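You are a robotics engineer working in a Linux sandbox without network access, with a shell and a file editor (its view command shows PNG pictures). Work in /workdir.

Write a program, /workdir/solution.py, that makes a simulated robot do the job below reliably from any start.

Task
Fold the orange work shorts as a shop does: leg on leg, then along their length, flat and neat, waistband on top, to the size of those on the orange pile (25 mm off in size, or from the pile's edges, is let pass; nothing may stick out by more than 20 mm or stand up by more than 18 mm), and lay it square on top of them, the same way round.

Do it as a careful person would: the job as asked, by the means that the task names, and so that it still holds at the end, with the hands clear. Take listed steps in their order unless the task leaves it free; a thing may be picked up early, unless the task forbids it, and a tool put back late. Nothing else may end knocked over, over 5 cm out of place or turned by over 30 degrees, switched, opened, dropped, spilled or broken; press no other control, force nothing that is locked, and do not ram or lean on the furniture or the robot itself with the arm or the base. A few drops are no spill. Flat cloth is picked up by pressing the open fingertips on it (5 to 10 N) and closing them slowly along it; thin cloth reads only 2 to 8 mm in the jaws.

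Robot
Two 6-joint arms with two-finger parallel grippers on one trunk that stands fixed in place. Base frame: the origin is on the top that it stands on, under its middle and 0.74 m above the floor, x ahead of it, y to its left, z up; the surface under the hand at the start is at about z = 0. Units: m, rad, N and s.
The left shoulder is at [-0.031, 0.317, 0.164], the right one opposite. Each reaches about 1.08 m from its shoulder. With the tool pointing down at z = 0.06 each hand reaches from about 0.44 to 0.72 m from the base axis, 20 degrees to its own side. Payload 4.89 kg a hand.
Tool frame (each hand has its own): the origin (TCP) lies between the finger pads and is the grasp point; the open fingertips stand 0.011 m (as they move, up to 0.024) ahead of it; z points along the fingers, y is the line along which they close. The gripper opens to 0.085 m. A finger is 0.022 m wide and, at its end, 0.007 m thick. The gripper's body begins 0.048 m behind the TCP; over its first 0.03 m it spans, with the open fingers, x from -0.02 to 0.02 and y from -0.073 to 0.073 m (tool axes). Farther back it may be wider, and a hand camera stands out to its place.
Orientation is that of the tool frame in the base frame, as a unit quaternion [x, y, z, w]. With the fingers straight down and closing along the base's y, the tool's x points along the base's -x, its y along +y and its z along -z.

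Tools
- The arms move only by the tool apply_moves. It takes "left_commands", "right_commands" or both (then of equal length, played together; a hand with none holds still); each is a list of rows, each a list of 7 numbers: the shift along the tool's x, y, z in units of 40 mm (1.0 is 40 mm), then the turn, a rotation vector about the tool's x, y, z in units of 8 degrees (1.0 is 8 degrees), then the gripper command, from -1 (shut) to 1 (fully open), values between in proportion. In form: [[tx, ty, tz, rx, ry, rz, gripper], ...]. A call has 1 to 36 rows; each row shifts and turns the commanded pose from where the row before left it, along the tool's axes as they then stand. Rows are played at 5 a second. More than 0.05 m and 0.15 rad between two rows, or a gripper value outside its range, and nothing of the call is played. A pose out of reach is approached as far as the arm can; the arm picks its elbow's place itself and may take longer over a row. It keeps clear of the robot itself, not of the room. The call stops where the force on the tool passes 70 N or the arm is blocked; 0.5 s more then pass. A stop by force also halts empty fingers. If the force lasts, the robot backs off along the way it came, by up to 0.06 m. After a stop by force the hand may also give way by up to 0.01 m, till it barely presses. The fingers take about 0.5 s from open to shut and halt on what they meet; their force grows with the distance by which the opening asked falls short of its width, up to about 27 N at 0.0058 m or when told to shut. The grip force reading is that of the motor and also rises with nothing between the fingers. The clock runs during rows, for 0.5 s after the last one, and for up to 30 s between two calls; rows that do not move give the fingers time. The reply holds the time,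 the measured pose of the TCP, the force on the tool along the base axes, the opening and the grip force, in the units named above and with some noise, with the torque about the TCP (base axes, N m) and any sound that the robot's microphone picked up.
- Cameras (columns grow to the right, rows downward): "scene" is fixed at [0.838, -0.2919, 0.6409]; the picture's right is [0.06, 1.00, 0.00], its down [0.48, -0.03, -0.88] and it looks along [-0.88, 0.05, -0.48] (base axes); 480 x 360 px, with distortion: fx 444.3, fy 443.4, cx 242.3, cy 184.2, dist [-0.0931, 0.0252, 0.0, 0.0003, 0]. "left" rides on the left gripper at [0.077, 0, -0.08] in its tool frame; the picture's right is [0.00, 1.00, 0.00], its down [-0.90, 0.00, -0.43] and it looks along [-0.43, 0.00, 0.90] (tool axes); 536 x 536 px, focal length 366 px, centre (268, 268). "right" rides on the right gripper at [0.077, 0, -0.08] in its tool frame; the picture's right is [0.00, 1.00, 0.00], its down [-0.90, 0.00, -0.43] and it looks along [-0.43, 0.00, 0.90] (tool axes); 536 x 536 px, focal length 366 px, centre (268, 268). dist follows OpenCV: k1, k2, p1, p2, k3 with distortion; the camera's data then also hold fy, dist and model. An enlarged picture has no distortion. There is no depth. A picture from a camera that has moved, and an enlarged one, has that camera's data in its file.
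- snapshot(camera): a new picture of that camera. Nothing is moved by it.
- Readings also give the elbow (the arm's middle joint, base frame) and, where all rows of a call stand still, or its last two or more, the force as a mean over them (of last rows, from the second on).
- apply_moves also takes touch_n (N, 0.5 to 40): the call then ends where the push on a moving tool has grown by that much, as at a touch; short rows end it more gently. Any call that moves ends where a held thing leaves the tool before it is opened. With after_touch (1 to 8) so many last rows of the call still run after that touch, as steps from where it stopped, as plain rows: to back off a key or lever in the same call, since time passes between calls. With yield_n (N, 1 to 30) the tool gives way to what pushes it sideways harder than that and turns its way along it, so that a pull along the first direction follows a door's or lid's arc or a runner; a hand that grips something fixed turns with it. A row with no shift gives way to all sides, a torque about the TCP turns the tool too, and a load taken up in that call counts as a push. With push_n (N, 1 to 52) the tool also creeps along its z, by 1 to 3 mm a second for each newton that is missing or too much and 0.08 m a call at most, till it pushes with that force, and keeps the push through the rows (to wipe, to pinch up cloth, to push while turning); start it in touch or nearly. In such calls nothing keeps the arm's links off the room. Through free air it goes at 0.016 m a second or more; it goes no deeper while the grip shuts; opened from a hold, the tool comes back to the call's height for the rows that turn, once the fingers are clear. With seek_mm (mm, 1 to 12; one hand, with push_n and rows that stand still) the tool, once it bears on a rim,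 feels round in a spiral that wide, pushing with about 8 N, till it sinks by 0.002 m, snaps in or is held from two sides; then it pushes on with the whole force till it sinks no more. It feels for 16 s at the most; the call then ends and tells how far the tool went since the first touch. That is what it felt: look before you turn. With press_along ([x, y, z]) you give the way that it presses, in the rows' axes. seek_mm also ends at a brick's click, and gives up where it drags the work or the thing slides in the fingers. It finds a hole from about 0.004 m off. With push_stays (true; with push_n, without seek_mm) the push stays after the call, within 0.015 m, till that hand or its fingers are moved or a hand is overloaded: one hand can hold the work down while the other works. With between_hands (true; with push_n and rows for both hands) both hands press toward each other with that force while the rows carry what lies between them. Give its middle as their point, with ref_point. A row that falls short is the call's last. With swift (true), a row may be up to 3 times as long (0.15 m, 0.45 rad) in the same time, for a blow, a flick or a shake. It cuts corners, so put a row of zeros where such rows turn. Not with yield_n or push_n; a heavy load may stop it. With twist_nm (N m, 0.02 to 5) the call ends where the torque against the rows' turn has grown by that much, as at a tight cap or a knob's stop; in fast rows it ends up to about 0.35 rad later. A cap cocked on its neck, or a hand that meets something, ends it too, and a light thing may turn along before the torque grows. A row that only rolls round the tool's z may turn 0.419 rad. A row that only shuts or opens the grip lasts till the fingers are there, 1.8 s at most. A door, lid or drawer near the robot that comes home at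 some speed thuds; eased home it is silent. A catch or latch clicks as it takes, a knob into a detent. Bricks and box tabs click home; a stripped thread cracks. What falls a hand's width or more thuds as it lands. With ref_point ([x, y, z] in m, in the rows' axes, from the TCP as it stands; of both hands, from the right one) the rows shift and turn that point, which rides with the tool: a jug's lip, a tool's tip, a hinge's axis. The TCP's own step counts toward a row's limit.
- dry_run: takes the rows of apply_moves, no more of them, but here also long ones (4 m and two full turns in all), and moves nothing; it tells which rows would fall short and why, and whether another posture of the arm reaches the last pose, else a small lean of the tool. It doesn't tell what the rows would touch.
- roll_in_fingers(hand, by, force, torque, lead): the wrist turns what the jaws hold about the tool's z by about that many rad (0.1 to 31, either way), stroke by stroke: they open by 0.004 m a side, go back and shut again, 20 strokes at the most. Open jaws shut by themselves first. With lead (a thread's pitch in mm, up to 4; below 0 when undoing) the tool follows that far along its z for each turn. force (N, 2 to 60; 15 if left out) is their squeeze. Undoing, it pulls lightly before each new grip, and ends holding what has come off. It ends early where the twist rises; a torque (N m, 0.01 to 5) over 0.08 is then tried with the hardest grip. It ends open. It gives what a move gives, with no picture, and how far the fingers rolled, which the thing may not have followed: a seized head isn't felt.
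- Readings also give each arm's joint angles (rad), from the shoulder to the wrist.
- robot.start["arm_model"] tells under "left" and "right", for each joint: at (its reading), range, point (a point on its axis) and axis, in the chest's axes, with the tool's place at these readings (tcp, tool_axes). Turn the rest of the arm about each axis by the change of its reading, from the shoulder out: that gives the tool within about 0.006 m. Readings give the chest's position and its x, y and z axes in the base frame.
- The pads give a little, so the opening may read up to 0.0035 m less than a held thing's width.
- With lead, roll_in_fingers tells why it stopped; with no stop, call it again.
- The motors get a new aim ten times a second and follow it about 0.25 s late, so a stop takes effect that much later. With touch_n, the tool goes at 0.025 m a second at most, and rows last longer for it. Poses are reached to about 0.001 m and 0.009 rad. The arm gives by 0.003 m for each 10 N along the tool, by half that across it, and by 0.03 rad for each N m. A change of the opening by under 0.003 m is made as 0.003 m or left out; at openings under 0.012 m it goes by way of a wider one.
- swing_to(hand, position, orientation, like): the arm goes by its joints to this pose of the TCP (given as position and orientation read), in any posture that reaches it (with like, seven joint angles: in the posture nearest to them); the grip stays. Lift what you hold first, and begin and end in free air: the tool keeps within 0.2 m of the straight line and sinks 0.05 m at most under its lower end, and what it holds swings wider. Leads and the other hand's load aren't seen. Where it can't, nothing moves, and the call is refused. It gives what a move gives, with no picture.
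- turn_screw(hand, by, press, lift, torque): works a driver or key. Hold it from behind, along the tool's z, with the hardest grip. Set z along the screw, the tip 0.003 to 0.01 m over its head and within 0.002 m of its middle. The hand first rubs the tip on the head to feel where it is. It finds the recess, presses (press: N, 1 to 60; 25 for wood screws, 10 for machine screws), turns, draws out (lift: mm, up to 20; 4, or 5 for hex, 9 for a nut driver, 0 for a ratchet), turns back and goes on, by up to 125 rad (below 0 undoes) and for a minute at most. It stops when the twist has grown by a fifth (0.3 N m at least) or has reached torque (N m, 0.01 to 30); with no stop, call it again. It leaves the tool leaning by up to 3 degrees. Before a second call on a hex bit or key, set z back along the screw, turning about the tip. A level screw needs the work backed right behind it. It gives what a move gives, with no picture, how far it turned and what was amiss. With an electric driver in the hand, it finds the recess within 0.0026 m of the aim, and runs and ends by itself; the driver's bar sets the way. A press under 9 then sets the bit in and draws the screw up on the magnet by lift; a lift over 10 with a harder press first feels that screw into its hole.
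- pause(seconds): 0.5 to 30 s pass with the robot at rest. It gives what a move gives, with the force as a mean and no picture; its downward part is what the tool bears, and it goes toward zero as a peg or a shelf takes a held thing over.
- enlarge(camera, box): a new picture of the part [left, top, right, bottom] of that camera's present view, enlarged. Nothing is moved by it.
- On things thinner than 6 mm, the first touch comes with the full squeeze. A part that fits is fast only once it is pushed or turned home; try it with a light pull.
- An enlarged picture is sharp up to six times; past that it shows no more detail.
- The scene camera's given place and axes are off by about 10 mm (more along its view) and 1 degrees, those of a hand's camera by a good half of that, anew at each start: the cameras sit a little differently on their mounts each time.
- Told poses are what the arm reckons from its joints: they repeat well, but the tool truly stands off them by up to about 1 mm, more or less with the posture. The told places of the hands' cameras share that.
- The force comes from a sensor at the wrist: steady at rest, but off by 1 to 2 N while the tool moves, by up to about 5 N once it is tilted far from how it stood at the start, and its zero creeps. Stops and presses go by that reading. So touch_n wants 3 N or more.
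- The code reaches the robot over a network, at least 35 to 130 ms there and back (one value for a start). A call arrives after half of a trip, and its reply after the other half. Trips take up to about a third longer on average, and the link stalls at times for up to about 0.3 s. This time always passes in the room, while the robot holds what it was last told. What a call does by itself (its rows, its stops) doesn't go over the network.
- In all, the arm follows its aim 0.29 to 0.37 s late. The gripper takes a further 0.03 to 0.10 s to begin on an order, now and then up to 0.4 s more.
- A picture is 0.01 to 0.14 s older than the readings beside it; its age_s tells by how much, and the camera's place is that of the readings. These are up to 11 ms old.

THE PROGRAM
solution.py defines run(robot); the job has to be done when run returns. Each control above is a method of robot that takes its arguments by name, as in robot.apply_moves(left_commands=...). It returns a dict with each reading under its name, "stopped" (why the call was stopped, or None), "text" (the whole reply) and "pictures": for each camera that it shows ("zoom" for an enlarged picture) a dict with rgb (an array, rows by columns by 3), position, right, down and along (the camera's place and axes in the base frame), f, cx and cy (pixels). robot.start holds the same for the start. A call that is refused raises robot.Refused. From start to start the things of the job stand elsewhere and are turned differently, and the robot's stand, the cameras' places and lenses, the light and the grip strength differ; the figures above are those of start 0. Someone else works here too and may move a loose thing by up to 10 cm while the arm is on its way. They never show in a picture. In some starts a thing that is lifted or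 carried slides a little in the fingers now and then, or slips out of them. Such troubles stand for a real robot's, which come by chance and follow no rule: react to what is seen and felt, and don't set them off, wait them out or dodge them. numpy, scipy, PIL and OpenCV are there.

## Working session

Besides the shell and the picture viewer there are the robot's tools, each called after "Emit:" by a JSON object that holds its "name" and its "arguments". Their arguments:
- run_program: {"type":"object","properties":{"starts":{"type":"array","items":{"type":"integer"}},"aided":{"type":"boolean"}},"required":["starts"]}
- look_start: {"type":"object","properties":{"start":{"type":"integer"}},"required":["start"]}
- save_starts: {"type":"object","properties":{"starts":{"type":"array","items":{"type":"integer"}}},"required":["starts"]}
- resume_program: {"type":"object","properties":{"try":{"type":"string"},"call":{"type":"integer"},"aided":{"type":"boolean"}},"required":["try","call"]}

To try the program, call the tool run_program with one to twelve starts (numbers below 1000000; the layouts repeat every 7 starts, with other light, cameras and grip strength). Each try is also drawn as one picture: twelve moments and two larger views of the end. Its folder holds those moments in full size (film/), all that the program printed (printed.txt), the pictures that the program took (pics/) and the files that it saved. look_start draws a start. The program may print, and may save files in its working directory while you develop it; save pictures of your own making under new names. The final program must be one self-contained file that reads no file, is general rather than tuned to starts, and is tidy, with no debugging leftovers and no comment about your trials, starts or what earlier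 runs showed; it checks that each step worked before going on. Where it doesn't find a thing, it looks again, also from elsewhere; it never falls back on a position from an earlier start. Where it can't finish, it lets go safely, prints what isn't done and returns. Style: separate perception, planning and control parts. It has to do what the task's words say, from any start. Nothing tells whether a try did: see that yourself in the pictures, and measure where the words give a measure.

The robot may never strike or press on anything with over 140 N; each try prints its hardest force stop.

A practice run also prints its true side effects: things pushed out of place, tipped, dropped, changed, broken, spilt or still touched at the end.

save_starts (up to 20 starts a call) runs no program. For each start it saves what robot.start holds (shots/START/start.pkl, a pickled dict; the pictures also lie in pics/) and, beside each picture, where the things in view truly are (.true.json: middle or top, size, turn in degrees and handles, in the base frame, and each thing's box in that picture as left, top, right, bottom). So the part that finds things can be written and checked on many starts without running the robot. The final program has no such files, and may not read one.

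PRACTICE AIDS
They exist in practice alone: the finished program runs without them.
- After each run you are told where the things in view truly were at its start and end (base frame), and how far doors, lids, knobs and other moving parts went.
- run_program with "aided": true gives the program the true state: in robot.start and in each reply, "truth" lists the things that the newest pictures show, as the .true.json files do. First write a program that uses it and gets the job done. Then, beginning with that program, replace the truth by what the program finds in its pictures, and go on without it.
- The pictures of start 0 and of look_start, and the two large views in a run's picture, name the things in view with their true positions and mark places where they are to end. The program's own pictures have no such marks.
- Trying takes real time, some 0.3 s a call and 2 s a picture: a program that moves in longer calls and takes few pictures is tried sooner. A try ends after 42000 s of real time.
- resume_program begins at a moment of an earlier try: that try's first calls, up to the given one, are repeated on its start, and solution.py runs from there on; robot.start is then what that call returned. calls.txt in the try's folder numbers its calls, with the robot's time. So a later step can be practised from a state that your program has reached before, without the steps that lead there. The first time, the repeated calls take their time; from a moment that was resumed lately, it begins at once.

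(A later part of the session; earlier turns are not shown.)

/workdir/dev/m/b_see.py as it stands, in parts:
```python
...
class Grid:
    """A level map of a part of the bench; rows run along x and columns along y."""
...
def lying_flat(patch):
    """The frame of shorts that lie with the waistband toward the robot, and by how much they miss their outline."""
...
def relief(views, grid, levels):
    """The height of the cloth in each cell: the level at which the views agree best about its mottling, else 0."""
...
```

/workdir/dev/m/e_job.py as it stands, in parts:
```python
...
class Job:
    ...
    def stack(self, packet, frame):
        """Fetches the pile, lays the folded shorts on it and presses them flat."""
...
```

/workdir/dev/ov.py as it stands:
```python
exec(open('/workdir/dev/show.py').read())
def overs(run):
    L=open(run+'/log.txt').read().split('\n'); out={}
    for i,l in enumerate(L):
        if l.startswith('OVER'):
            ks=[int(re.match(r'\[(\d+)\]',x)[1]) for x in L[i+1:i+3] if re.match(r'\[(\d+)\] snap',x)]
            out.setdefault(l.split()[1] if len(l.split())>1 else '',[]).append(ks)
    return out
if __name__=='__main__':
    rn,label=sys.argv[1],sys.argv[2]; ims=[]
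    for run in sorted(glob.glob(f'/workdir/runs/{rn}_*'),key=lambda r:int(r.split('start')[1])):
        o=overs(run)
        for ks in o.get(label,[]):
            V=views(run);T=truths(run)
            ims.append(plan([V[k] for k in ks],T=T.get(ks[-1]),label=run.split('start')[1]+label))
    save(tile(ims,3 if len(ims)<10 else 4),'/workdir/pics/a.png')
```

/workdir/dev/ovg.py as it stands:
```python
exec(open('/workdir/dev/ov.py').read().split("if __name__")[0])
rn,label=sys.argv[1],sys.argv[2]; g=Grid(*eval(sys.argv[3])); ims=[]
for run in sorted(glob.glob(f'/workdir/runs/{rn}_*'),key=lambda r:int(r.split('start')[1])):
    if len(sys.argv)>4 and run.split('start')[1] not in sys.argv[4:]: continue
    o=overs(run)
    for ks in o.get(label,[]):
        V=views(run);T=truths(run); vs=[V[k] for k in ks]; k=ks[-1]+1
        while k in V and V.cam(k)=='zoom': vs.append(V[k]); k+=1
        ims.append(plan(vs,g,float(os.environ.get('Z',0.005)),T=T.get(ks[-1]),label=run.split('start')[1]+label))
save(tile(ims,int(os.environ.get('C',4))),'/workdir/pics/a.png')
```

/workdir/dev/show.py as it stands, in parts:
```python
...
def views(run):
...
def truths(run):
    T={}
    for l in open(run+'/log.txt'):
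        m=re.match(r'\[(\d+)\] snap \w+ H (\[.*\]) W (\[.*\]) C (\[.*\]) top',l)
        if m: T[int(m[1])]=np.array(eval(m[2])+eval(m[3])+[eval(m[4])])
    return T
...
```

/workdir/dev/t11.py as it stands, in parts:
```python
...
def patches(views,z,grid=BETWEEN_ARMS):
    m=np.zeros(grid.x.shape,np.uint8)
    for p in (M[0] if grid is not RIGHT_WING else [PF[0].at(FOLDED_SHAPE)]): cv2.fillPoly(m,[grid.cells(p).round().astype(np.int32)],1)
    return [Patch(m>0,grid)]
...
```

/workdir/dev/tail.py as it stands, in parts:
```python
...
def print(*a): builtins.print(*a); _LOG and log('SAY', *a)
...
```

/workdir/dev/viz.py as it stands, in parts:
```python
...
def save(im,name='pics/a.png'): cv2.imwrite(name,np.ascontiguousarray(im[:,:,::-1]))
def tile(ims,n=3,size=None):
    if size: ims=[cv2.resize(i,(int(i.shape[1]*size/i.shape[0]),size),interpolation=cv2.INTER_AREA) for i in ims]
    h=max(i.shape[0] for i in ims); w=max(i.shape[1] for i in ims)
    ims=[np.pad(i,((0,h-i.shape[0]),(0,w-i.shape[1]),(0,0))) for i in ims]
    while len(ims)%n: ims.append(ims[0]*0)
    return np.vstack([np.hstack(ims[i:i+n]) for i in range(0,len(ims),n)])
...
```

```bash
cd /workdir && sed -n '299,372p' runs/021_start138/log.txt | cut -c1-230; grep -h 'TIP\|GRASP' runs/021_start140/log.txt | tail -14
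```

```text
SAY Taking the job up again: stopped in row 2 (right hand): the arm was blocked; the commanded pose is now the measured one
[193] t=217.9 (2 rows 1.1s, real 4) | l [0.452 0.303 0.367] F[0.1, -0.1, -0.5] g85.1 | r [0.26  0.269 0.39 ] F[-0.2, 0.3, -0.1] g85.1  
[194] t=218.8 (2 rows 0.9s, real 4) | l [0.452 0.302 0.376] F[-0.3, 0.1, -0.6] g85.1 | r [0.259 0.269 0.391] F[0.0, 0.2, -0.1] g85.1  left hand out of reach, approached as far as the arm can: row 1 (row 1: the arm would meet the o
[195] t=219.7 (7 rows 0.9s, real 3) | l [0.452 0.303 0.377] F[0.2, -0.3, -0.5] g85.1 | r [0.268 0.227 0.398] F[-0.1, 0.0, -1.0] g85.1  left hand out of reach, approached as far as the arm can: row 1 (row 1: the arm would meet the 
OVER after
[196] snap left H [[0.506, 0.281, 0.001], [0.505, 0.342, 0.011]] W [[0.373, 0.348, 0.002], [0.369, 0.426, 0.006]] C [0.213, 0.409, 0.007] top 0.06
[197] snap right H [[0.506, 0.281, 0.001], [0.505, 0.342, 0.011]] W [[0.373, 0.348, 0.002], [0.369, 0.426, 0.006]] C [0.213, 0.409, 0.007] top 0.06
WAIST None None None
GRASP left [0.382 0.246] 0.052
[198] t=222.2 (6 rows 2.5s, real 8) | l [0.452 0.303 0.376] F[0.0, -0.3, -0.3] g85.1 | r [ 0.361 -0.349  0.423] F[0.2, 0.2, -0.1] g85.1  
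[199] t=226.5 (17 rows 4.3s, real 110) | l [0.382 0.246 0.033] F[-2.1, -1.7, 19.5] g20.5 | r [ 0.362 -0.35   0.423] F[-0.3, 0.3, -0.3] g85.1  
[200] t=231.0 (19 rows 4.5s, real 228) | l [0.407 0.56  0.217] F[0.0, -0.2, -2.4] g11.0 | r [0.359 0.    0.36 ] F[0.3, 0.1, -0.6] g85.1  
[201] snap right H [[0.427, 0.552, 0.065], [0.437, 0.602, 0.055]] W [[0.464, 0.666, 0.068], [0.449, 0.716, 0.064]] C [0.398, 0.607, -0.035] top 0.228
[202] t=234.9 (15 rows 3.9s, real 156) | l [0.41  0.37  0.164] F[-0.2, -0.5, -1.6] g11.0 | r [0.36  0.    0.361] F[0.1, -0.3, -0.2] g85.1  
[203] snap right H [[0.43, 0.342, 0.026], [0.44, 0.379, 0.01]] W [[0.469, 0.412, 0.006], [0.411, 0.449, 0.001]] C [0.365, 0.305, 0.001] top 0.175
TIP [0.385 0.291] from [0.41 0.37 0.14] L 0.15 H0 0.067 H1 0.103
[204] t=238.7 (14 rows 3.8s, real 142) | l [0.409 0.37  0.164] F[0.1, -0.3, -1.8] g11.0 | r [ 0.36  -0.     0.361] F[0.0, -0.3, -0.7] g85.1  
[205] snap right H [[0.439, 0.352, 0.018], [0.443, 0.382, 0.009]] W [[0.455, 0.411, 0.001], [0.387, 0.44, 0.001]] C [0.367, 0.285, 0.001] top 0.175
TIP [0.381 0.281] from [0.41 0.37 0.14] L 0.16 H0 0.091 H1 0.118
SAY Taking the job up again: the end of the trailed shorts is out of reach
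[206] t=240.8 (6 rows 2.1s, real 70) | l [0.411 0.37  0.163] F[0.1, -0.4, -1.6] g11.0 | r [ 0.361 -0.35   0.421] F[-0.2, 0.2, -0.7] g85.1  
[207] t=242.2 (3 rows 1.4s, real 56) | l [0.409 0.3   0.154] F[0.5, 0.3, -1.5] g11.0 | r [ 0.361 -0.35   0.421] F[-0.2, 0.4, -0.7] g85.1  
[208] t=243.3 (2 rows 1.1s, real 41) | l [0.41  0.3   0.151] F[-0.5, -0.1, 0.1] g50.5 | r [ 0.36  -0.35   0.421] F[0.1, 0.1, -0.2] g85.1  
[209] t=245.0 (5 rows 1.7s, real 40) | l [0.41 0.3  0.4 ] F[0.2, 0.0, -0.5] g50.5 | r [ 0.36  -0.349  0.421] F[-0.2, 0.2, -0.1] g85.1  
[210] t=246.5 (4 rows 1.5s, real 6) | l [0.35  0.15  0.461] F[0.4, 0.3, -0.3] g85.1 | r [ 0.35  -0.149  0.461] F[0.2, 0.2, -0.4] g85.1  
OVER after
[211] snap left H [[0.466, 0.308, 0.002], [0.48, 0.352, 0.003]] W [[0.456, 0.416, 0.003], [0.385, 0.438, 0.006]] C [0.365, 0.28, 0.002] top 0.113
[212] snap right H [[0.466, 0.308, 0.002], [0.48, 0.352, 0.003]] W [[0.456, 0.416, 0.003], [0.385, 0.438, 0.006]] C [0.365, 0.28, 0.002] top 0.113
WAIST None None None
GRASP left [0.402 0.284] 0.041
[213] t=248.4 (3 rows 1.9s, real 7) | l [0.351 0.15  0.461] F[0.5, 0.4, -0.5] g85.1 | r [ 0.36  -0.351  0.422] F[0.1, 0.2, -0.6] g85.1  
[214] t=252.2 (15 rows 3.8s, real 144) | l [0.405 0.287 0.035] F[3.8, 0.2, 18.3] g30.4 | r [ 0.36  -0.351  0.422] F[0.0, 0.4, -0.6] g85.1  
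[215] t=256.9 (19 rows 4.7s, real 308) | l [0.41  0.561 0.213] F[-0.1, -0.1, -2.4] g15.6 | r [ 0.36  -0.001  0.36 ] F[-0.2, -0.4, -0.3] g85.1  
[216] snap right H [[0.425, 0.595, 0.128], [0.446, 0.622, 0.101]] W [[0.423, 0.668, 0.083], [0.37, 0.675, 0.087]] C [0.377, 0.552, 0.172] top 0.27
[217] t=261.0 (15 rows 4.1s, real 235) | l [0.409 0.37  0.164] F[0.3, -0.2, -2.5] g15.6 | r [0.36  0.    0.361] F[-0.1, -0.3, -0.4] g85.1  
[218] snap right H [[0.426, 0.405, 0.08], [0.448, 0.431, 0.053]] W [[0.424, 0.478, 0.035], [0.371, 0.483, 0.037]] C [0.377, 0.361, 0.122] top 0.221
TIP [0.449 0.427] from [0.41 0.37 0.14] L 0.14 H1 0.004 H0 0.032
[219] t=264.9 (14 rows 3.9s, real 202) | l [0.41  0.37  0.163] F[-0.1, -0.2, -2.4] g15.6 | r [ 0.36 -0.    0.36] F[0.1, -0.2, -0.3] g85.1  
[220] snap right H [[0.427, 0.405, 0.08], [0.449, 0.429, 0.051]] W [[0.425, 0.476, 0.033], [0.372, 0.481, 0.035]] C [0.378, 0.361, 0.121] top 0.221
TIP [0.45  0.427] from [0.41 0.37 0.14] L 0.14 H1 0.002 H0 0.032
SAY Taking the job up again: the end of the trailed shorts is out of reach
[221] t=267.0 (6 rows 2.1s, real 84) | l [0.41  0.37  0.164] F[0.2, -0.4, -2.6] g15.6 | r [ 0.359 -0.35   0.421] F[0.2, -0.2, -0.6] g85.1  
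[222] t=268.3 (3 rows 1.3s, real 63) | l [0.411 0.3   0.154] F[0.3, 0.3, -2.9] g15.6 | r [ 0.36  -0.35   0.421] F[0.0, -0.2, -0.5] g85.1  
[223] t=269.5 (2 rows 1.2s, real 33) | l [0.41  0.3   0.151] F[0.2, 0.3, 0.0] g50.5 | r [ 0.36  -0.35   0.421] F[-0.3, 0.0, -0.3] g85.1  
[224] t=271.2 (5 rows 1.7s, real 19) | l [0.412 0.3   0.4  ] F[-0.1, 0.1, -0.5] g50.5 | r [ 0.359 -0.35   0.42 ] F[-0.3, -0.2, -0.6] g85.1  
[225] t=272.9 (4 rows 1.7s, real 6) | l [0.349 0.15  0.461] F[0.2, 0.3, -0.1] g85.1 | r [ 0.351 -0.15   0.462] F[-0.1, -0.6, -0.4] g85.1  
OVER after
[226] snap left H [[0.433, 0.304, 0.007], [0.454, 0.352, 0.002]] W [[0.431, 0.41, 0.002], [0.367, 0.429, 0.004]] C [0.354, 0.267, 0.006] top 0.106
[227] snap right H [[0.433, 0.304, 0.007], [0.454, 0.352, 0.002]] W [[0.431, 0.41, 0.002], [0.367, 0.429, 0.004]] C [0.354, 0.267, 0.006] top 0.106
WAIST None None None
GRASP left [0.388 0.29 ] 0.039
[228] t=274.8 (3 rows 1.9s, real 4) | l [0.349 0.15  0.461] F[-0.1, 0.2, 0.0] g85.1 | r [ 0.359 -0.35   0.421] F[-0.1, 0.3, -0.2] g85.1  
[229] t=278.6 (15 rows 3.8s, real 122) | l [0.393 0.29  0.034] F[4.3, -1.0, 20.2] g29.6 | r [ 0.359 -0.35   0.421] F[-0.1, 0.2, 0.0] g85.1  
[230] t=283.1 (19 rows 4.5s, real 256) | l [0.409 0.561 0.214] F[0.0, -0.5, -2.8] g12.2 | r [0.361 0.    0.359] F[0.0, -0.2, -0.8] g85.1  
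[231] snap right H [[0.417, 0.579, 0.103], [0.44, 0.608, 0.07]] W [[0.418, 0.622, 0.055], [0.35, 0.627, 0.07]] C [0.375, 0.545, 0.169] top 0.253
[232] t=287.0 (15 rows 3.9s, real 201) | l [0.41  0.369 0.163] F[-0.6, 0.4, -2.3] g12.2 | r [ 0.36  -0.001  0.361] F[-0.1, -0.3, -0.3] g85.1  
[233] snap right H [[0.421, 0.388, 0.052], [0.443, 0.415, 0.019]] W [[0.424, 0.431, 0.005], [0.353, 0.434, 0.018]] C [0.377, 0.354, 0.117] top 0.203
TIP [0.445 0.405] from [0.41 0.37 0.14] L 0.12 H1 0.01 H0 0.029
[234] t=290.8 (14 rows 3.8s, real 187) | l [0.41  0.37  0.164] F[-0.3, -0.3, -2.3] g12.2 | r [0.36  0.    0.361] F[0.3, -0.4, -0.3] g85.1  
[235] snap right H [[0.421, 0.388, 0.052], [0.442, 0.414, 0.019]] W [[0.423, 0.429, 0.005], [0.351, 0.433, 0.02]] C [0.376, 0.354, 0.118] top 0.204
TIP [0.446 0.405] from [0.41 0.37 0.14] L 0.12 H1 0.009 H0 0.03
SAY Taking the job up again: the end of the trailed shorts is out of reach
[236] t=292.9 (6 rows 2.1s, real 103) | l [0.41  0.37  0.164] F[-0.1, -0.2, -2.5] g12.2 | r [ 0.359 -0.35   0.42 ] F[0.4, 0.2, -0.5] g85.1  
[237] t=294.2 (3 rows 1.3s, real 65) | l [0.41  0.3   0.154] F[0.3, 0.3, -2.6] g12.2 | r [ 0.359 -0.35   0.42 ] F[-0.1, 0.2, -0.7] g85.1  
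[238] t=295.3 (2 rows 1.1s, real 41) | l [0.411 0.3   0.151] F[-0.2, 0.1, 0.3] g50.2 | r [ 0.36  -0.351  0.421] F[-0.1, 0.4, -0.5] g85.1  
[239] t=297.1 (5 rows 1.8s, real 26) | l [0.409 0.299 0.401] F[0.2, -0.1, -0.4] g50.2 | r [ 0.36  -0.35   0.421] F[-0.4, 0.3, -0.5] g85.1  
[240] t=298.6 (4 rows 1.5s, real 4) | l [0.35  0.15  0.461] F[-0.1, 0.3, -0.4] g85.1 | r [ 0.35  -0.149  0.461] F[0.0, 0.0, -0.8] g85.1  
OVER after
[241] snap left H [[0.429, 0.293, 0.004], [0.441, 0.343, 0.001]] W [[0.416, 0.374, 0.004], [0.349, 0.383, 0.001]] C [0.38, 0.222, 0.004] top 0.099
[242] snap right H [[0.429, 0.293, 0.004], [0.441, 0.343, 0.001]] W [[0.416, 0.374, 0.004], [0.349, 0.383, 0.001]] C [0.38, 0.222, 0.004] top 0.099
[243] t=300.1 (2 rows 1.5s, real 4) | l [0.35  0.149 0.461] F[0.3, 0.3, -0.5] g85.1 | r [ 0.35  -0.151  0.461] F[-0.1, 0.2, -0.2] g85.1  
[244] t=301.4 (2 rows 1.3s, real 3) | l [0.351 0.151 0.461] F[0.1, 0.1, -0.6] g85.1 | r [ 0.35  -0.149  0.461] F[-0.2, -0.1, -0.3] g85.1  
SAY Not done: the shorts are not folded on the pile, because the shorts could not be laid flat in time.
OVER end
GRASP left [0.264 0.244] 0.054
GRASP left [0.306 0.244] 0.054
GRASP left [0.4   0.262] 0.054
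GRASP left [0.264 0.244] 0.054
GRASP left [0.384 0.26 ] 0.054
GRASP left [0.306 0.244] 0.054
TIP [0.449 0.273] from [0.41 0.37 0.14] L 0.17 H1 0.004 H0 0.054
TIP [0.443 0.271] from [0.41 0.37 0.14] L 0.17 H1 0.005 H0 0.06
GRASP left [0.364 0.314] 0.036
TIP [0.486 0.316] from [0.41 0.37 0.14] L 0.16 H0 0.017 H1 0.074
TIP [0.466 0.315] from [0.41 0.37 0.14] L 0.15 H0 0.036 H1 0.053
GRASP left [0.376 0.252] 0.047
TIP [0.461 0.347] from [0.41 0.37 0.14] L 0.13 H1 0.002 H0 0.055
TIP [0.465 0.345] from [0.41 0.37 0.14] L 0.13 H1 0.001 H0 0.052
```

```bash
cd /workdir && C=5 python3 dev/ovg.py 021 HH "0.0,0.62,-0.4,0.4,0.0024"; grep -h '^SAY Tak' runs/01[5-9]_*/log.txt runs/020_*/log.txt | cut -c1-110 | sort | uniq -c | sort -rn | head -20
```

```text
      4 SAY Taking the job up again: the left hand fell short
      3 SAY Taking the job up again: the end of the trailed shorts is out of sight
      2 SAY Taking the job up again: the shorts do not lie square on the pile
      2 SAY Taking the job up again: the cloth left the right hand
      2 SAY Taking the job up again: a ply slid out of the fingers
      1 SAY Taking the job up again: the right hand fell short
      1 SAY Taking the job up again: the fingers found no cloth
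      1 SAY Taking the job up again: the end of the trailed shorts is out of reach
      1 SAY Taking the job up again: stopped in row 3 (right hand): the held thing left the tool; the commanded pose i
      1 SAY Taking the job up again: stopped in row 24 (right hand): the held thing left the tool; the commanded pose 
      1 SAY Taking the job up again: stopped in row 24 (left hand): the held thing left the tool; the commanded pose i
      1 SAY Taking the job up again: stopped in row 15 (right hand): the force on the tool passed its limit at 76 N (t
      1 SAY Taking the job up again: stopped in row 15 (left hand): the force on the tool passed its limit at 78 N (th
      1 SAY Taking the job up again: stopped in row 15 (left hand): the force on the tool passed its limit at 73 N (th
      1 SAY Taking the job up again: stopped in row 13 (right hand): the held thing left the tool; the commanded pose 
      1 SAY Taking the job up again: stopped in row 12 (left hand): the held thing left the tool; the commanded pose i
```

View /workdir/pics/a.png

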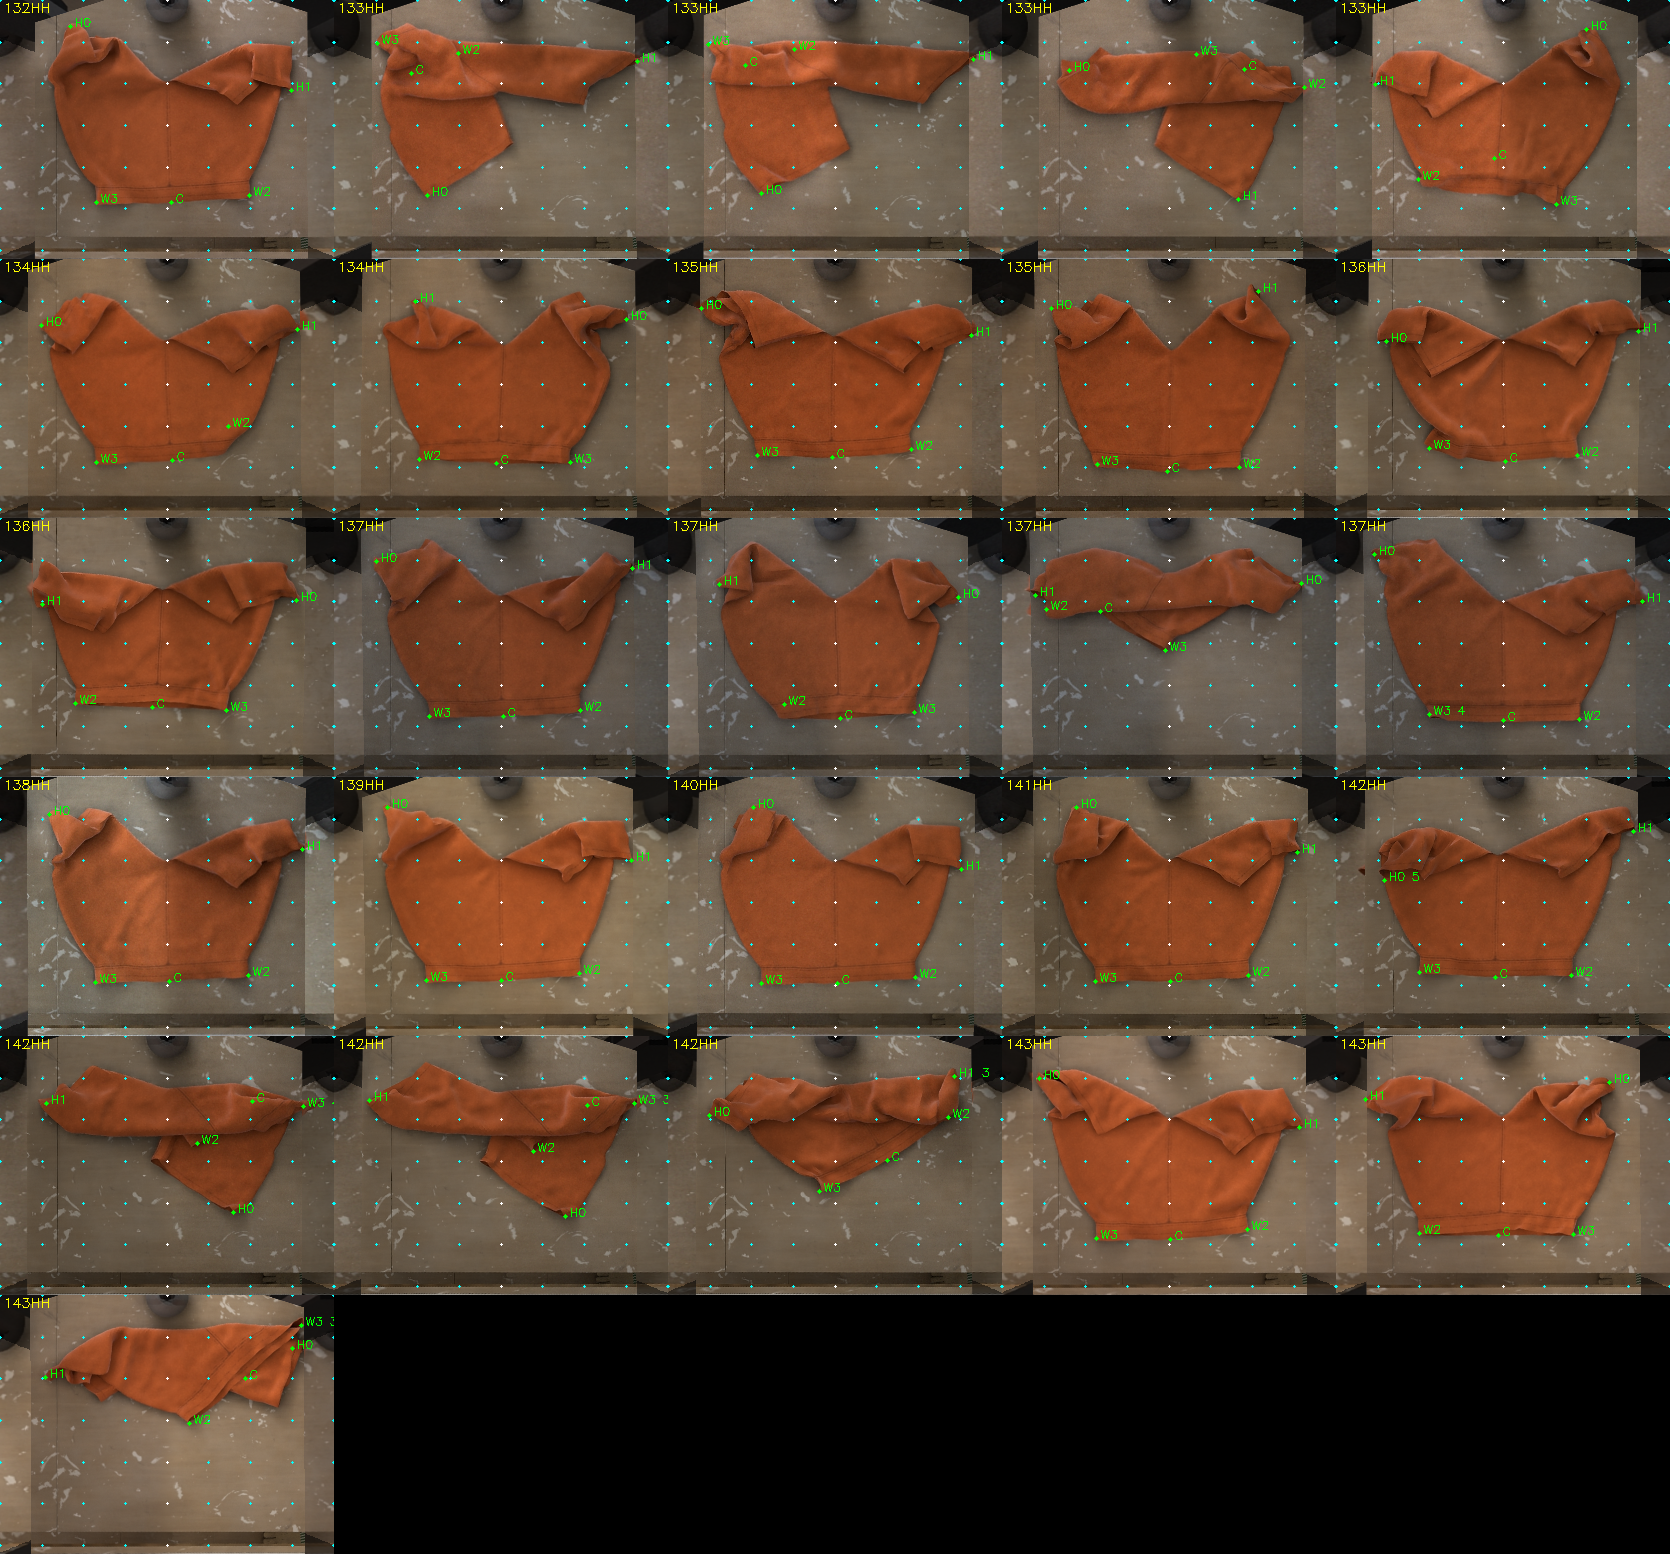

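```bash
cd /workdir && for s in 137 142 132; do echo == $s; grep -m1 -A13 '^WAIST \[' runs/021_start$s/log.txt | cut -c1-200; done; ls runs/021_start137/film runs/021_start137/pics | head -40
```

```text
== 137
WAIST [0.474 0.003] 182.2 0.2881671685042397 0.36042534274077664
[27] t=50.3 (15 rows 4.1s, real 94) | l [0.441 0.182 0.027] F[0.3, -3.5, 8.4] g3.1 | r [ 0.455 -0.17   0.027] F[0.3, 5.1, 7.8] g3.1  
[28] t=52.7 (8 rows 2.4s, real 90) | l [0.453 0.16  0.55 ] F[-0.7, -0.3, -1.4] g3.1 | r [ 0.451 -0.16   0.55 ] F[-0.7, 0.4, -2.0] g3.1  
[29] t=54.4 (2 rows 1.7s, real 50) | l [0.449 0.176 0.554] F[-0.2, -2.9, -1.4] g3.1 | r [ 0.45  -0.175  0.554] F[-0.9, 2.5, -1.3] g3.1 stopped in row 2 (left hand): the force on the tool changed by as
SPAN 0.351
[30] t=56.9 (9 rows 2.5s, real 73) | l [0.45  0.176 0.553] F[-0.1, -3.1, -0.9] g3.1 | r [ 0.45  -0.175  0.554] F[-1.0, 3.0, -0.5] g3.1  
[31] t=62.5 (24 rows 5.6s, real 197) | l [0.136 0.159 0.042] F[-0.9, -23.3, 0.5] g3.1 | r [ 0.137 -0.166  0.041] F[2.8, 22.7, 0.3] g3.1  
[32] t=65.0 (8 rows 2.5s, real 88) | l [0.125 0.171 0.088] F[0.8, -0.3, -0.7] g40.8 | r [ 0.124 -0.182  0.089] F[-0.3, -1.1, -0.6] g40.3  
[33] t=67.4 (8 rows 2.4s, real 31) | l [0.321 0.151 0.461] F[-0.2, -0.2, -0.3] g85.3 | r [ 0.32  -0.149  0.461] F[-0.6, 0.8, -0.1] g85.3  
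OVER flat
[34] snap left H [[0.527, -0.293, 0.011], [0.533, 0.261, 0.01]] W [[0.081, 0.127, 0.009], [0.111, -0.173, 0.014]] C [0.106, -0.053, 0.029] top 0.053
[35] snap right H [[0.527, -0.293, 0.011], [0.533, 0.261, 0.01]] W [[0.081, 0.127, 0.009], [0.111, -0.173, 0.014]] C [0.106, -0.053, 0.029] top 0.053
FLAT [ 0.095 -0.049] 5.3 0.048 lack [-0.012  0.    -0.006 -0.004  0.005  0.001  0.001  0.005  0.005  0.011  0.454  0.016] crotch 0.238 top 0.053 Wz [0.009 0.014]
WAIST None None None
== 142
WAIST [ 0.476 -0.019] 179.7 None 0.3660054410557517
[27] t=50.1 (15 rows 4.1s, real 92) | l [0.449 0.161 0.027] F[-1.9, -7.4, 10.7] g3.2 | r [ 0.448 -0.196  0.027] F[-1.8, 7.5, 11.7] g3.6  
[28] t=53.3 (8 rows 3.2s, real 121) | l [0.451 0.163 0.55 ] F[0.0, -0.6, -1.5] g2.7 | r [ 0.45  -0.162  0.55 ] F[0.3, 0.1, -1.2] g3.2  
[29] t=55.0 (2 rows 1.7s, real 49) | l [0.45  0.176 0.553] F[0.1, -2.7, -1.2] g2.7 | r [ 0.45  -0.176  0.554] F[0.4, 2.6, -1.4] g3.2 stopped in row 2 (right hand): the force on the tool changed by as 
SPAN 0.351
[30] t=57.4 (9 rows 2.4s, real 77) | l [0.45  0.176 0.553] F[-0.3, -2.9, -1.1] g2.7 | r [ 0.45  -0.176  0.554] F[0.4, 3.2, -1.5] g3.2  
[31] t=63.0 (24 rows 5.6s, real 200) | l [0.133 0.158 0.043] F[-0.8, -25.1, 0.6] g3.2 | r [ 0.138 -0.167  0.042] F[2.7, 26.1, 1.0] g3.6  
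[32] t=70.3 (8 rows 7.3s, real 252) | l [0.125 0.172 0.089] F[-0.1, 0.6, -0.6] g40.0 | r [ 0.123 -0.182  0.088] F[1.1, 0.3, -0.8] g40.0  
[33] t=72.5 (8 rows 2.2s, real 55) | l [0.32  0.149 0.461] F[-0.1, 0.3, -0.3] g85.3 | r [ 0.32  -0.151  0.461] F[0.1, -0.4, -0.3] g85.3  
OVER flat
[34] snap left H [[0.489, -0.252, 0.002], [0.508, 0.245, 0.008]] W [[0.059, 0.09, 0.011], [0.153, -0.194, 0.039]] C [0.125, -0.072, 0.039] top 0.053
[35] snap right H [[0.489, -0.252, 0.002], [0.508, 0.245, 0.008]] W [[0.059, 0.09, 0.011], [0.153, -0.194, 0.039]] C [0.125, -0.072, 0.039] top 0.053
FLAT [ 0.09  -0.084] 9.4 inf lack [-0.011 -0.004 -0.006 -0.007  0.003  0.001  0.002  0.006  0.01   0.016  0.442  0.027] crotch 0.232 top 0.053 Wz [0.011 0.039]
WAIST None None None
== 132
WAIST [0.484 0.012] 182.8 0.28854222834674476 0.36853918068405755
[27] t=48.6 (15 rows 4.1s, real 92) | l [0.449 0.19  0.027] F[-0.6, -4.3, 8.2] g8.5 | r [ 0.465 -0.166  0.026] F[-1.9, 6.8, 8.0] g6.8  
[28] t=50.9 (8 rows 2.3s, real 81) | l [0.451 0.164 0.55 ] F[-0.1, -0.4, -1.4] g7.9 | r [ 0.451 -0.161  0.55 ] F[0.4, 0.8, -1.4] g4.3  
[29] t=52.6 (2 rows 1.7s, real 56) | l [0.449 0.178 0.554] F[0.2, -3.5, -1.1] g7.9 | r [ 0.45  -0.177  0.554] F[-0.1, 3.6, -1.1] g4.3 stopped in row 2 (left hand): the force on the tool changed by as 
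SPAN 0.354
[30] t=55.1 (9 rows 2.5s, real 87) | l [0.449 0.178 0.554] F[-0.2, -3.5, -1.3] g7.9 | r [ 0.45  -0.177  0.554] F[-0.3, 3.5, -1.1] g4.3  
[31] t=60.7 (24 rows 5.6s, real 205) | l [0.137 0.165 0.04 ] F[1.6, -9.6, 1.6] g3.6 | r [ 0.133 -0.173  0.041] F[-0.1, 8.7, 0.5] g3.6  
[32] t=63.2 (8 rows 2.5s, real 67) | l [0.125 0.169 0.089] F[0.3, -0.4, -0.6] g40.0 | r [ 0.126 -0.179  0.09 ] F[0.0, 0.1, 0.1] g40.0  
[33] t=65.5 (8 rows 2.3s, real 8) | l [0.32  0.151 0.461] F[-0.3, -0.2, -0.4] g84.8 | r [ 0.318 -0.151  0.461] F[-0.8, -0.4, -0.4] g84.8  
OVER flat
[34] snap left H [[0.532, -0.275, 0.003], [0.583, 0.261, -0.001]] W [[0.102, 0.161, 0.012], [0.103, -0.176, 0.005]] C [0.095, -0.015, 0.007] top 0.033
[35] snap right H [[0.532, -0.275, 0.003], [0.583, 0.261, -0.001]] W [[0.102, 0.161, 0.012], [0.103, -0.176, 0.005]] C [0.095, -0.015, 0.007] top 0.033
FLAT [ 0.097 -0.017] -1.3 0.012 lack [ 0.012 -0.003  0.003  0.005  0.005  0.005  0.004  0.005  0.007  0.004  0.017  0.002] crotch 0.283 top 0.033 Wz [0.012 0.005]
[36] t=69.9 (12 rows 4.4s, real 34) | l [0.12  0.156 0.17 ] F[0.2, -0.1, -0.6] g20.3 | r [ 0.111 -0.175  0.171] F[-0.4, 0.5, 0.1] g20.0  
runs/021_start137/film:
00_0s.png
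01_24s.png
02_44s.png
03_63s.png
04_84s.png
05_102s.png
06_114s.png
07_139s.png
08_169s.png
09_207s.png
10_248s.png
11_287s.png

runs/021_start137/pics:
000_left.json
000_left.png
000_right.json
000_right.png
000_scene.json
000_scene.png
003_left.json
003_left.png
004_right.json
004_right.png
007_left.json
007_left.png
008_right.json
008_right.png
010_left.json
010_left.png
011_right.json
011_right.png
016_left.json
016_left.png
023_right.json
023_right.png
031_left.json
031_left.png
032_right.json
```

```bash
cd /workdir && cat dev/ten.py; for r in 019 020 021; do python3 dev/ten.py $r; done
```

```text
import sys,glob,re
for rn in sys.argv[1:]:
  for run in sorted(glob.glob(f'/workdir/runs/{rn}_*'),key=lambda r:int(r.split('start')[1])):
    L=open(run+'/log.txt').read().split('\n')
    for i,l in enumerate(L):
        if l.startswith('SPAN') and float(l.split()[1])<0.4:
            mv=[x for x in L[i-4:i] if ' rows ' in x][-3:]+[x for x in L[i+1:i+6] if ' rows ' in x][:2]
            g=lambda x:re.findall(r' g([\d.]+)',x)[:2]; F=lambda x:[eval(f)[1] for f in re.findall(r'F(\[.*?\])',x)[:2]]; P=lambda x:[float(p.split()[1]) for p in re.findall(r'\| [lr] \[(.*?)\]',x)]
            fl=next((x for x in L[i:i+14] if x.startswith('FLAT')),'')
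            m=re.match(r'FLAT \[.*?\] (\S+) (\S+) lack \[(.*?)\] crotch (\S+) top (\S+)',fl)
            print(run[-12:],l,'g',g(mv[0]),g(mv[-3]),'F',F(mv[-3]),F(mv[-1]),'y',P(mv[-1]),m and (m[2],[round(float(v)*1000) for v in m[3].split()][:10],m[4],m[5]))
019_start108 SPAN 0.355 g ['8.8', '8.4'] ['7.6', '8.4'] F [-2.8, 2.7] [-14.0, 13.8] y [0.163, -0.17] ('0.018', [5, -1, 2, 1, 1, 4, 2, 9, 0, 18], '0.276', '0.033')
019_start109 SPAN 0.362 g ['3.2', '3.2'] ['2.7', '3.2'] F [-3.6, 3.1] [-30.0, 29.1] y [0.161, -0.172] ('inf', [8, 2, 0, 9, 5, 30, -3, 30, 2, 44], '0.236', '0.045')
019_start110 SPAN 0.361 g ['3.2', '3.6'] ['3.2', '3.2'] F [-2.8, 3.0] [-7.6, 6.5] y [0.168, -0.176] None
019_start111 SPAN 0.355 g ['5.9', '8.8'] ['3.2', '8.5'] F [-3.7, 2.8] [0.0, 0.5] y [0.167, -0.174] None
019_start113 SPAN 0.343 g ['8.4', '3.2'] ['8.4', '3.2'] F [-2.6, 2.6] [-2.6, 1.9] y [0.157, -0.168] None
019_start115 SPAN 0.361 g ['6.1', '6.1'] ['2.9', '2.9'] F [-3.6, 3.9] [-1.7, 2.2] y [0.167, -0.179] ('0.014', [0, 0, 2, 5, 4, 4, 4, 8, 14, 11], '0.273', '0.041')
019_start116 SPAN 0.354 g ['6.3', '8.4'] ['4.6', '3.8'] F [-2.3, 2.7] [-1.6, 1.4] y [0.165, -0.175] ('0.013', [3, -8, 3, 13, 4, 10, 0, -2, 2, 1], '0.275', '0.038')
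019_start119 SPAN 0.37 g ['2.9', '3.5'] ['2.9', '3.5'] F [-1.1, 1.6] [-0.8, 0.5] y [0.171, -0.185] None
020_start121 SPAN 0.352 g ['7.5', '4.1'] ['3.1', '2.7'] F [-3.6, 2.5] [-4.3, 4.5] y [0.164, -0.175] ('0.011', [0, 0, 2, 6, 3, 5, 4, 8, 11, 8], '0.28', '0.026')
020_start122 SPAN 0.366 g ['3.8', '8.4'] ['3.5', '7.3'] F [-3.2, 3.7] [-2.4, 3.3] y [0.173, -0.179] ('0.019', [-8, -1, 7, 0, 10, 1, 14, 6, 19, 9], '0.279', '0.041')
020_start122 SPAN 0.37 g ['3.2', '3.8'] ['2.8', '3.5'] F [-2.1, 2.7] [0.2, 0.4] y [0.173, -0.185] ('0.051', [-14, -2, -1, 3, 19, 1, 36, 0, 51, 4], '0.285', '0.046')
020_start124 SPAN 0.342 g ['4.0', '7.9'] ['3.2', '3.2'] F [-3.5, 3.6] [-4.2, 3.2] y [0.159, -0.169] ('0.021', [-1, 17, 7, 7, 9, 5, 11, 2, 21, 3], '0.277', '0.034')
020_start124 SPAN 0.37 g ['6.5', '3.2'] ['4.0', '3.2'] F [-3.4, 3.6] [-4.4, 3.2] y [0.174, -0.185] ('0.008', [-1, -2, -1, -1, 1, 1, 1, 5, 1, 8], '0.278', '0.036')
020_start125 SPAN 0.35 g ['3.1', '3.1'] ['2.9', '2.9'] F [-2.8, 2.2] [-4.6, 4.8] y [0.158, -0.171] ('0.021', [13, 2, 0, 2, 3, 1, 0, 0, 10, 3], '0.265', '0.036')
020_start125 SPAN 0.351 g ['3.1', '3.6'] ['3.1', '3.6'] F [-3.7, 3.2] [-21.7, 21.4] y [0.16, -0.167] ('0.033', [2, 9, -2, 2, 4, 12, 0, -2, 4, 10], '0.253', '0.041')
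020_start126 SPAN 0.34 g ['3.1', '2.8'] ['2.8', '2.8'] F [-2.6, 2.1] [-7.4, 7.4] y [0.157, -0.167] ('0.06', [9, 8, 14, 1, 31, 1, 44, -2, 60, 5], '0.266', '0.042')
020_start128 SPAN 0.351 g ['6.5', '3.1'] ['2.7', '3.1'] F [-2.7, 3.1] [-4.5, 5.0] y [0.166, -0.172] ('0.014', [1, -2, 0, 2, 1, 1, 3, 7, 9, 12], '0.272', '0.031')
020_start129 SPAN 0.352 g ['2.8', '2.8'] ['2.8', '2.8'] F [-3.2, 2.7] [-54.1, 53.7] y [0.15, -0.16] ('inf', [-31, 1, -16, 1, -1, 6, -6, -6, 4, 0], '0.229', '0.034')
020_start129 SPAN 0.352 g ['3.1', '3.9'] ['3.1', '3.9'] F [-3.8, 3.9] [-8.5, 8.6] y [0.163, -0.173] ('0.018', [0, -5, 0, 0, 1, 1, 0, 4, 7, 6], '0.268', '0.032')
020_start130 SPAN 0.353 g ['7.6', '3.4'] ['6.8', '3.0'] F [-2.5, 2.6] [-3.9, 3.4] y [0.164, -0.176] ('0.036', [11, 1, 0, 5, 7, 3, 22, 1, 36, 1], '0.276', '0.033')
020_start130 SPAN 0.359 g ['3.0', '2.7'] ['3.0', '2.7'] F [-3.2, 2.7] [-3.0, 3.5] y [0.167, -0.178] ('0.03', [-2, 4, -17, 1, 5, 1, 18, 0, 30, 3], '0.275', '0.031')
020_start130 SPAN 0.365 g ['8.0', '4.2'] ['7.6', '4.2'] F [-3.1, 3.5] [-5.2, 5.0] y [0.17, -0.18] ('0.016', [4, 0, 4, 2, 6, 4, -5, 7, 7, 6], '0.27', '0.03')
020_start131 SPAN 0.351 g ['4.5', '3.1'] ['3.6', '2.8'] F [-2.8, 3.2] [-0.2, -1.0] y [0.163, -0.176] ('0.029', [-2, 8, 19, 1, 21, 1, 25, 5, 29, 2], '0.28', '0.028')
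021_start132 SPAN 0.354 g ['8.5', '6.8'] ['7.9', '4.3'] F [-3.5, 3.6] [-9.6, 8.7] y [0.165, -0.173] ('0.012', [12, -3, 3, 5, 5, 5, 4, 5, 7, 4], '0.283', '0.033')
021_start133 SPAN 0.345 g ['3.2', '3.2'] ['2.7', '3.2'] F [-2.9, 3.1] [-5.1, 5.1] y [0.156, -0.172] ('0.024', [20, 0, -1, 1, 3, 1, -3, 5, 12, 15], '0.262', '0.05')
021_start134 SPAN 0.341 g ['2.8', '3.7'] ['2.8', '3.2'] F [-4.3, 3.1] [-1.8, 2.6] y [0.158, -0.167] ('0.017', [1, 1, 1, -1, 3, 1, 2, 0, 4, 13], '0.269', '0.031')
021_start135 SPAN 0.353 g ['3.2', '8.1'] ['2.7', '8.1'] F [-2.7, 3.2] [-11.7, 13.1] y [0.161, -0.174] ('0.018', [2, 5, 2, 1, 6, 2, 10, 3, 18, 6], '0.276', '0.033')
021_start136 SPAN 0.352 g ['8.4', '8.4'] ['8.4', '8.1'] F [-2.7, 2.8] [-9.2, 9.8] y [0.161, -0.172] ('0.019', [11, 3, 2, 2, 4, 4, 0, 0, 1, 14], '0.267', '0.035')
021_start137 SPAN 0.351 g ['3.1', '3.1'] ['3.1', '3.1'] F [-2.9, 2.5] [-23.3, 22.7] y [0.159, -0.166] ('0.048', [-12, 0, -6, -4, 5, 1, 1, 5, 5, 11], '0.238', '0.053')
021_start138 SPAN 0.353 g ['3.4', '2.7'] ['3.0', '2.7'] F [-2.9, 3.0] [-5.8, 5.5] y [0.165, -0.174] ('0.014', [3, 0, 1, 3, 2, 4, 3, 7, 14, 13], '0.274', '0.026')
021_start139 SPAN 0.352 g ['3.2', '3.8'] ['3.2', '3.2'] F [-2.5, 3.0] [-4.2, 4.0] y [0.164, -0.175] ('0.012', [0, -5, 3, -1, 1, 7, 5, 1, 9, 12], '0.274', '0.029')
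021_start140 SPAN 0.354 g ['7.9', '3.2'] ['7.6', '2.9'] F [-3.4, 3.1] [-4.4, 3.3] y [0.165, -0.174] ('0.009', [4, 0, 2, 3, 0, 6, 0, 9, 6, 9], '0.282', '0.026')
021_start141 SPAN 0.354 g ['8.0', '3.2'] ['3.2', '2.8'] F [-4.2, 3.5] [-3.6, 2.4] y [0.164, -0.175] ('0.016', [8, -1, 0, 2, 0, 2, 5, 5, 14, 7], '0.27', '0.038')
021_start142 SPAN 0.351 g ['3.2', '3.6'] ['2.7', '3.2'] F [-2.7, 2.6] [-25.1, 26.1] y [0.158, -0.167] ('inf', [-11, -4, -6, -7, 3, 1, 2, 6, 10, 16], '0.232', '0.053')
021_start143 SPAN 0.354 g ['5.9', '4.0'] ['3.6', '3.3'] F [-2.3, 1.8] [-4.1, 2.3] y [0.164, -0.173] ('0.034', [-1, -1, 2, 10, 2, 10, 15, 11, 34, 17], '0.289', '0.036')
021_start143 SPAN 0.361 g ['2.6', '3.3'] ['2.6', '2.6'] F [-3.7, 3.1] [-1.1, 0.4] y [0.17, -0.18] ('0.047', [-7, 0, 1, 1, 27, 1, 31, 1, 47, 4], '0.287', '0.038')
021_start143 SPAN 0.364 g ['3.3', '4.0'] ['3.3', '3.6'] F [-3.3, 1.9] [-4.5, 2.4] y [0.169, -0.178] ('0.069', [-10, -4, 0, 10, 4, 38, 10, 64, 12, 69], '0.281', '0.043')
021_start143 SPAN 0.363 g ['4.0', '6.3'] ['3.6', '4.0'] F [-3.7, 2.2] [-1.4, -0.9] y [0.167, -0.18] ('0.05', [0, -9, 1, 11, 0, 32, 4, 40, -1, 50], '0.285', '0.043')
```

```bash
cd /workdir && cat dev/rel.py | head -40; cat dev/ovg.py
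```

```text
exec(open('/workdir/dev/ov.py').read().split("if __name__")[0])
def scans(run):
    L=open(run+'/log.txt').read().split('\n'); out=[]
    for i,l in enumerate(L):
        if l=='SCAN':
            ks=[]; j=i+1
            while j<len(L) and not L[j].startswith('BUMPS'):
                m=re.match(r'\[(\d+)\] snap',L[j]); j+=1
                if m: ks.append(int(m[1]))
            if j<len(L):
                m=re.match(r'BUMPS \[(.*?)\] top (\S+)',L[j]); out.append((ks,np.array(m[1].split(),float),float(m[2]) if m[2]!='None' else np.nan))
    return out
if __name__=='__main__':
  rn=sys.argv[1]; ims=[]; cols=0
  for s in sys.argv[2:]:
    run=f'/workdir/runs/{rn}_start{s}'; V=views(run); T=truths(run); S=scans(run); cols=len(S)+1
    for ks,xy,top in S:
        vs=[V[k] for k in ks]
        grid=Grid(xy[0]-0.18,xy[0]+0.18,xy[1]-0.2,xy[1]+0.2,0.0015); H=relief(vs,grid,PILE_HEIGHT+np.arange(-0.005,0.06,0.0015))
        im=cv2.applyColorMap(np.clip((H-0.032)/0.045*255,0,255).astype(np.uint8),cv2.COLORMAP_TURBO)[...,::-1].copy(); im=cv2.resize(im,None,fx=1.3,fy=1.3)
        cv2.putText(im,f'{s} top {top} max {H.max():.3f}',(3,12),0,0.45,(255,255,255),1); ims.append(im); print(s,top,round(H.max(),4))
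    ims.append(cv2.resize(plan(vs,grid,0.05,T=T.get(ks[-1])),None,fx=1.3,fy=1.3))
  save(tile(ims,int(os.environ.get('C',cols))),'/workdir/pics/a.png')
exec(open('/workdir/dev/ov.py').read().split("if __name__")[0])
rn,label=sys.argv[1],sys.argv[2]; g=Grid(*eval(sys.argv[3])); ims=[]
for run in sorted(glob.glob(f'/workdir/runs/{rn}_*'),key=lambda r:int(r.split('start')[1])):
    if len(sys.argv)>4 and run.split('start')[1] not in sys.argv[4:]: continue
    o=overs(run)
    for ks in o.get(label,[]):
        V=views(run);T=truths(run); vs=[V[k] for k in ks]; k=ks[-1]+1
        while k in V and V.cam(k)=='zoom': vs.append(V[k]); k+=1
        ims.append(plan(vs,g,float(os.environ.get('Z',0.005)),T=T.get(ks[-1]),label=run.split('start')[1]+label))
save(tile(ims,int(os.environ.get('C',4))),'/workdir/pics/a.png')
```

```bash
cd /workdir && cat > dev/relf.py <<'E'
exec(open('/workdir/dev/ov.py').read().split("if __name__")[0])
import time
ims=[]
for rn in sys.argv[1:]:
 for run in sorted(glob.glob(f'/workdir/runs/{rn}_*'),key=lambda r:int(r.split('start')[1])):
    o=overs(run); V=views(run); T=truths(run)
    for ks in o.get('flat',[]):
        vs=[V[k] for k in ks]; p=patches(vs,0.004)[0]; F,fault=lying_flat(p); t=time.time()
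        grid=Grid(0.06,0.3,-0.22,0.22,0.0015); H=relief(vs,grid,np.arange(-0.003,0.065,0.0015))
        own=F.own(np.stack([grid.x,grid.y],-1)); m=(np.abs(own[...,0])<0.13)&(own[...,1]>0.01)&(own[...,1]<0.14)
        print(run[-3:],round(fault,3),'C',F.own(T[ks[-1]][4,:2]).round(3),T[ks[-1]][4,2],'max',H[m].max().round(3),'p97',np.percentile(H[m],97).round(3),'area>0.03',round((H[m]>0.03).sum()*0.0225,1),round(time.time()-t,1))
        im=cv2.applyColorMap(np.clip(H/0.055*255,0,255).astype(np.uint8),cv2.COLORMAP_TURBO)[...,::-1].copy(); cv2.putText(im,run[-3:],(3,12),0,0.45,(255,255,255),1); ims.append(im)
save(tile(ims,6),'/workdir/pics/a.png')
E
python3 dev/relf.py 020 021
```

```text
121 0.011 C [ 0.002 -0.001] 0.003 max 0.064 p97 0.018 area>0.03 1.2 0.9
122 0.019 C [-0.009 -0.001] 0.005 max 0.063 p97 0.021 area>0.03 6.8 1.0
122 0.051 C [-0.006  0.002] 0.005 max 0.063 p97 0.027 area>0.03 8.9 0.9
124 0.021 C [-0.021 -0.001] 0.003 max 0.051 p97 0.02 area>0.03 0.9 0.8
124 0.008 C [0.006 0.006] 0.002 max 0.064 p97 0.039 area>0.03 13.1 0.8
125 0.021 C [ 0.015 -0.005] 0.002 max 0.044 p97 0.027 area>0.03 7.9 0.8
125 0.033 C [-0.003  0.083] 0.006 max 0.064 p97 0.04 area>0.03 40.1 0.9
126 0.06 C [-0.003 -0.006] 0.002 max 0.051 p97 0.033 area>0.03 15.9 0.9
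128 0.014 C [-0.001 -0.004] 0.002 max 0.057 p97 0.023 area>0.03 4.2 0.8
129 0.018 C [-0.005  0.004] 0.004 max 0.063 p97 0.02 area>0.03 6.9 0.8
130 0.036 C [ 0.011 -0.003] 0.005 max 0.064 p97 0.02 area>0.03 2.2 0.6
130 0.03 C [-0.001 -0.   ] 0.004 max 0.064 p97 0.016 area>0.03 4.7 0.6
130 0.016 C [-0.004 -0.001] 0.002 max 0.064 p97 0.045 area>0.03 18.4 0.9
132 0.012 C [ 0.002 -0.002] 0.007 max 0.034 p97 0.02 area>0.03 1.0 0.8
133 0.024 C [-0.007  0.09 ] 0.044 max 0.062 p97 0.046 area>0.03 69.4 0.9
134 0.017 C [0.001 0.007] 0.006 max 0.056 p97 0.021 area>0.03 8.1 0.9
135 0.018 C [ 0.004 -0.006] 0.002 max 0.064 p97 0.023 area>0.03 9.4 0.9
136 0.019 C [0.013 0.004] 0.005 max 0.062 p97 0.028 area>0.03 9.7 0.9
137 0.048 C [-0.005  0.01 ] 0.029 max 0.064 p97 0.046 area>0.03 59.3 0.9
138 0.014 C [-0.001 -0.002] 0.002 max 0.036 p97 0.018 area>0.03 2.7 0.9
139 0.012 C [ 0.001 -0.006] 0.002 max 0.049 p97 0.021 area>0.03 3.1 0.8
140 0.009 C [ 0.    -0.001] 0.003 max 0.044 p97 0.023 area>0.03 4.0 0.8
141 0.016 C [ 0.003 -0.003] 0.003 max 0.056 p97 0.021 area>0.03 2.3 0.6
142 inf C [0.006 0.036] 0.039 max 0.056 p97 0.046 area>0.03 78.4 0.6
143 0.034 C [-0.001 -0.001] 0.003 max 0.057 p97 0.02 area>0.03 1.0 1.3
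143 0.047 C [0.002 0.002] 0.003 max 0.045 p97 0.012 area>0.03 1.7 0.9
143 0.069 C [-0.003  0.003] 0.003 max 0.064 p97 0.044 area>0.03 18.9 0.9
143 0.05 C [-0.005  0.003] 0.002 max 0.063 p97 0.012 area>0.03 2.7 0.9
```

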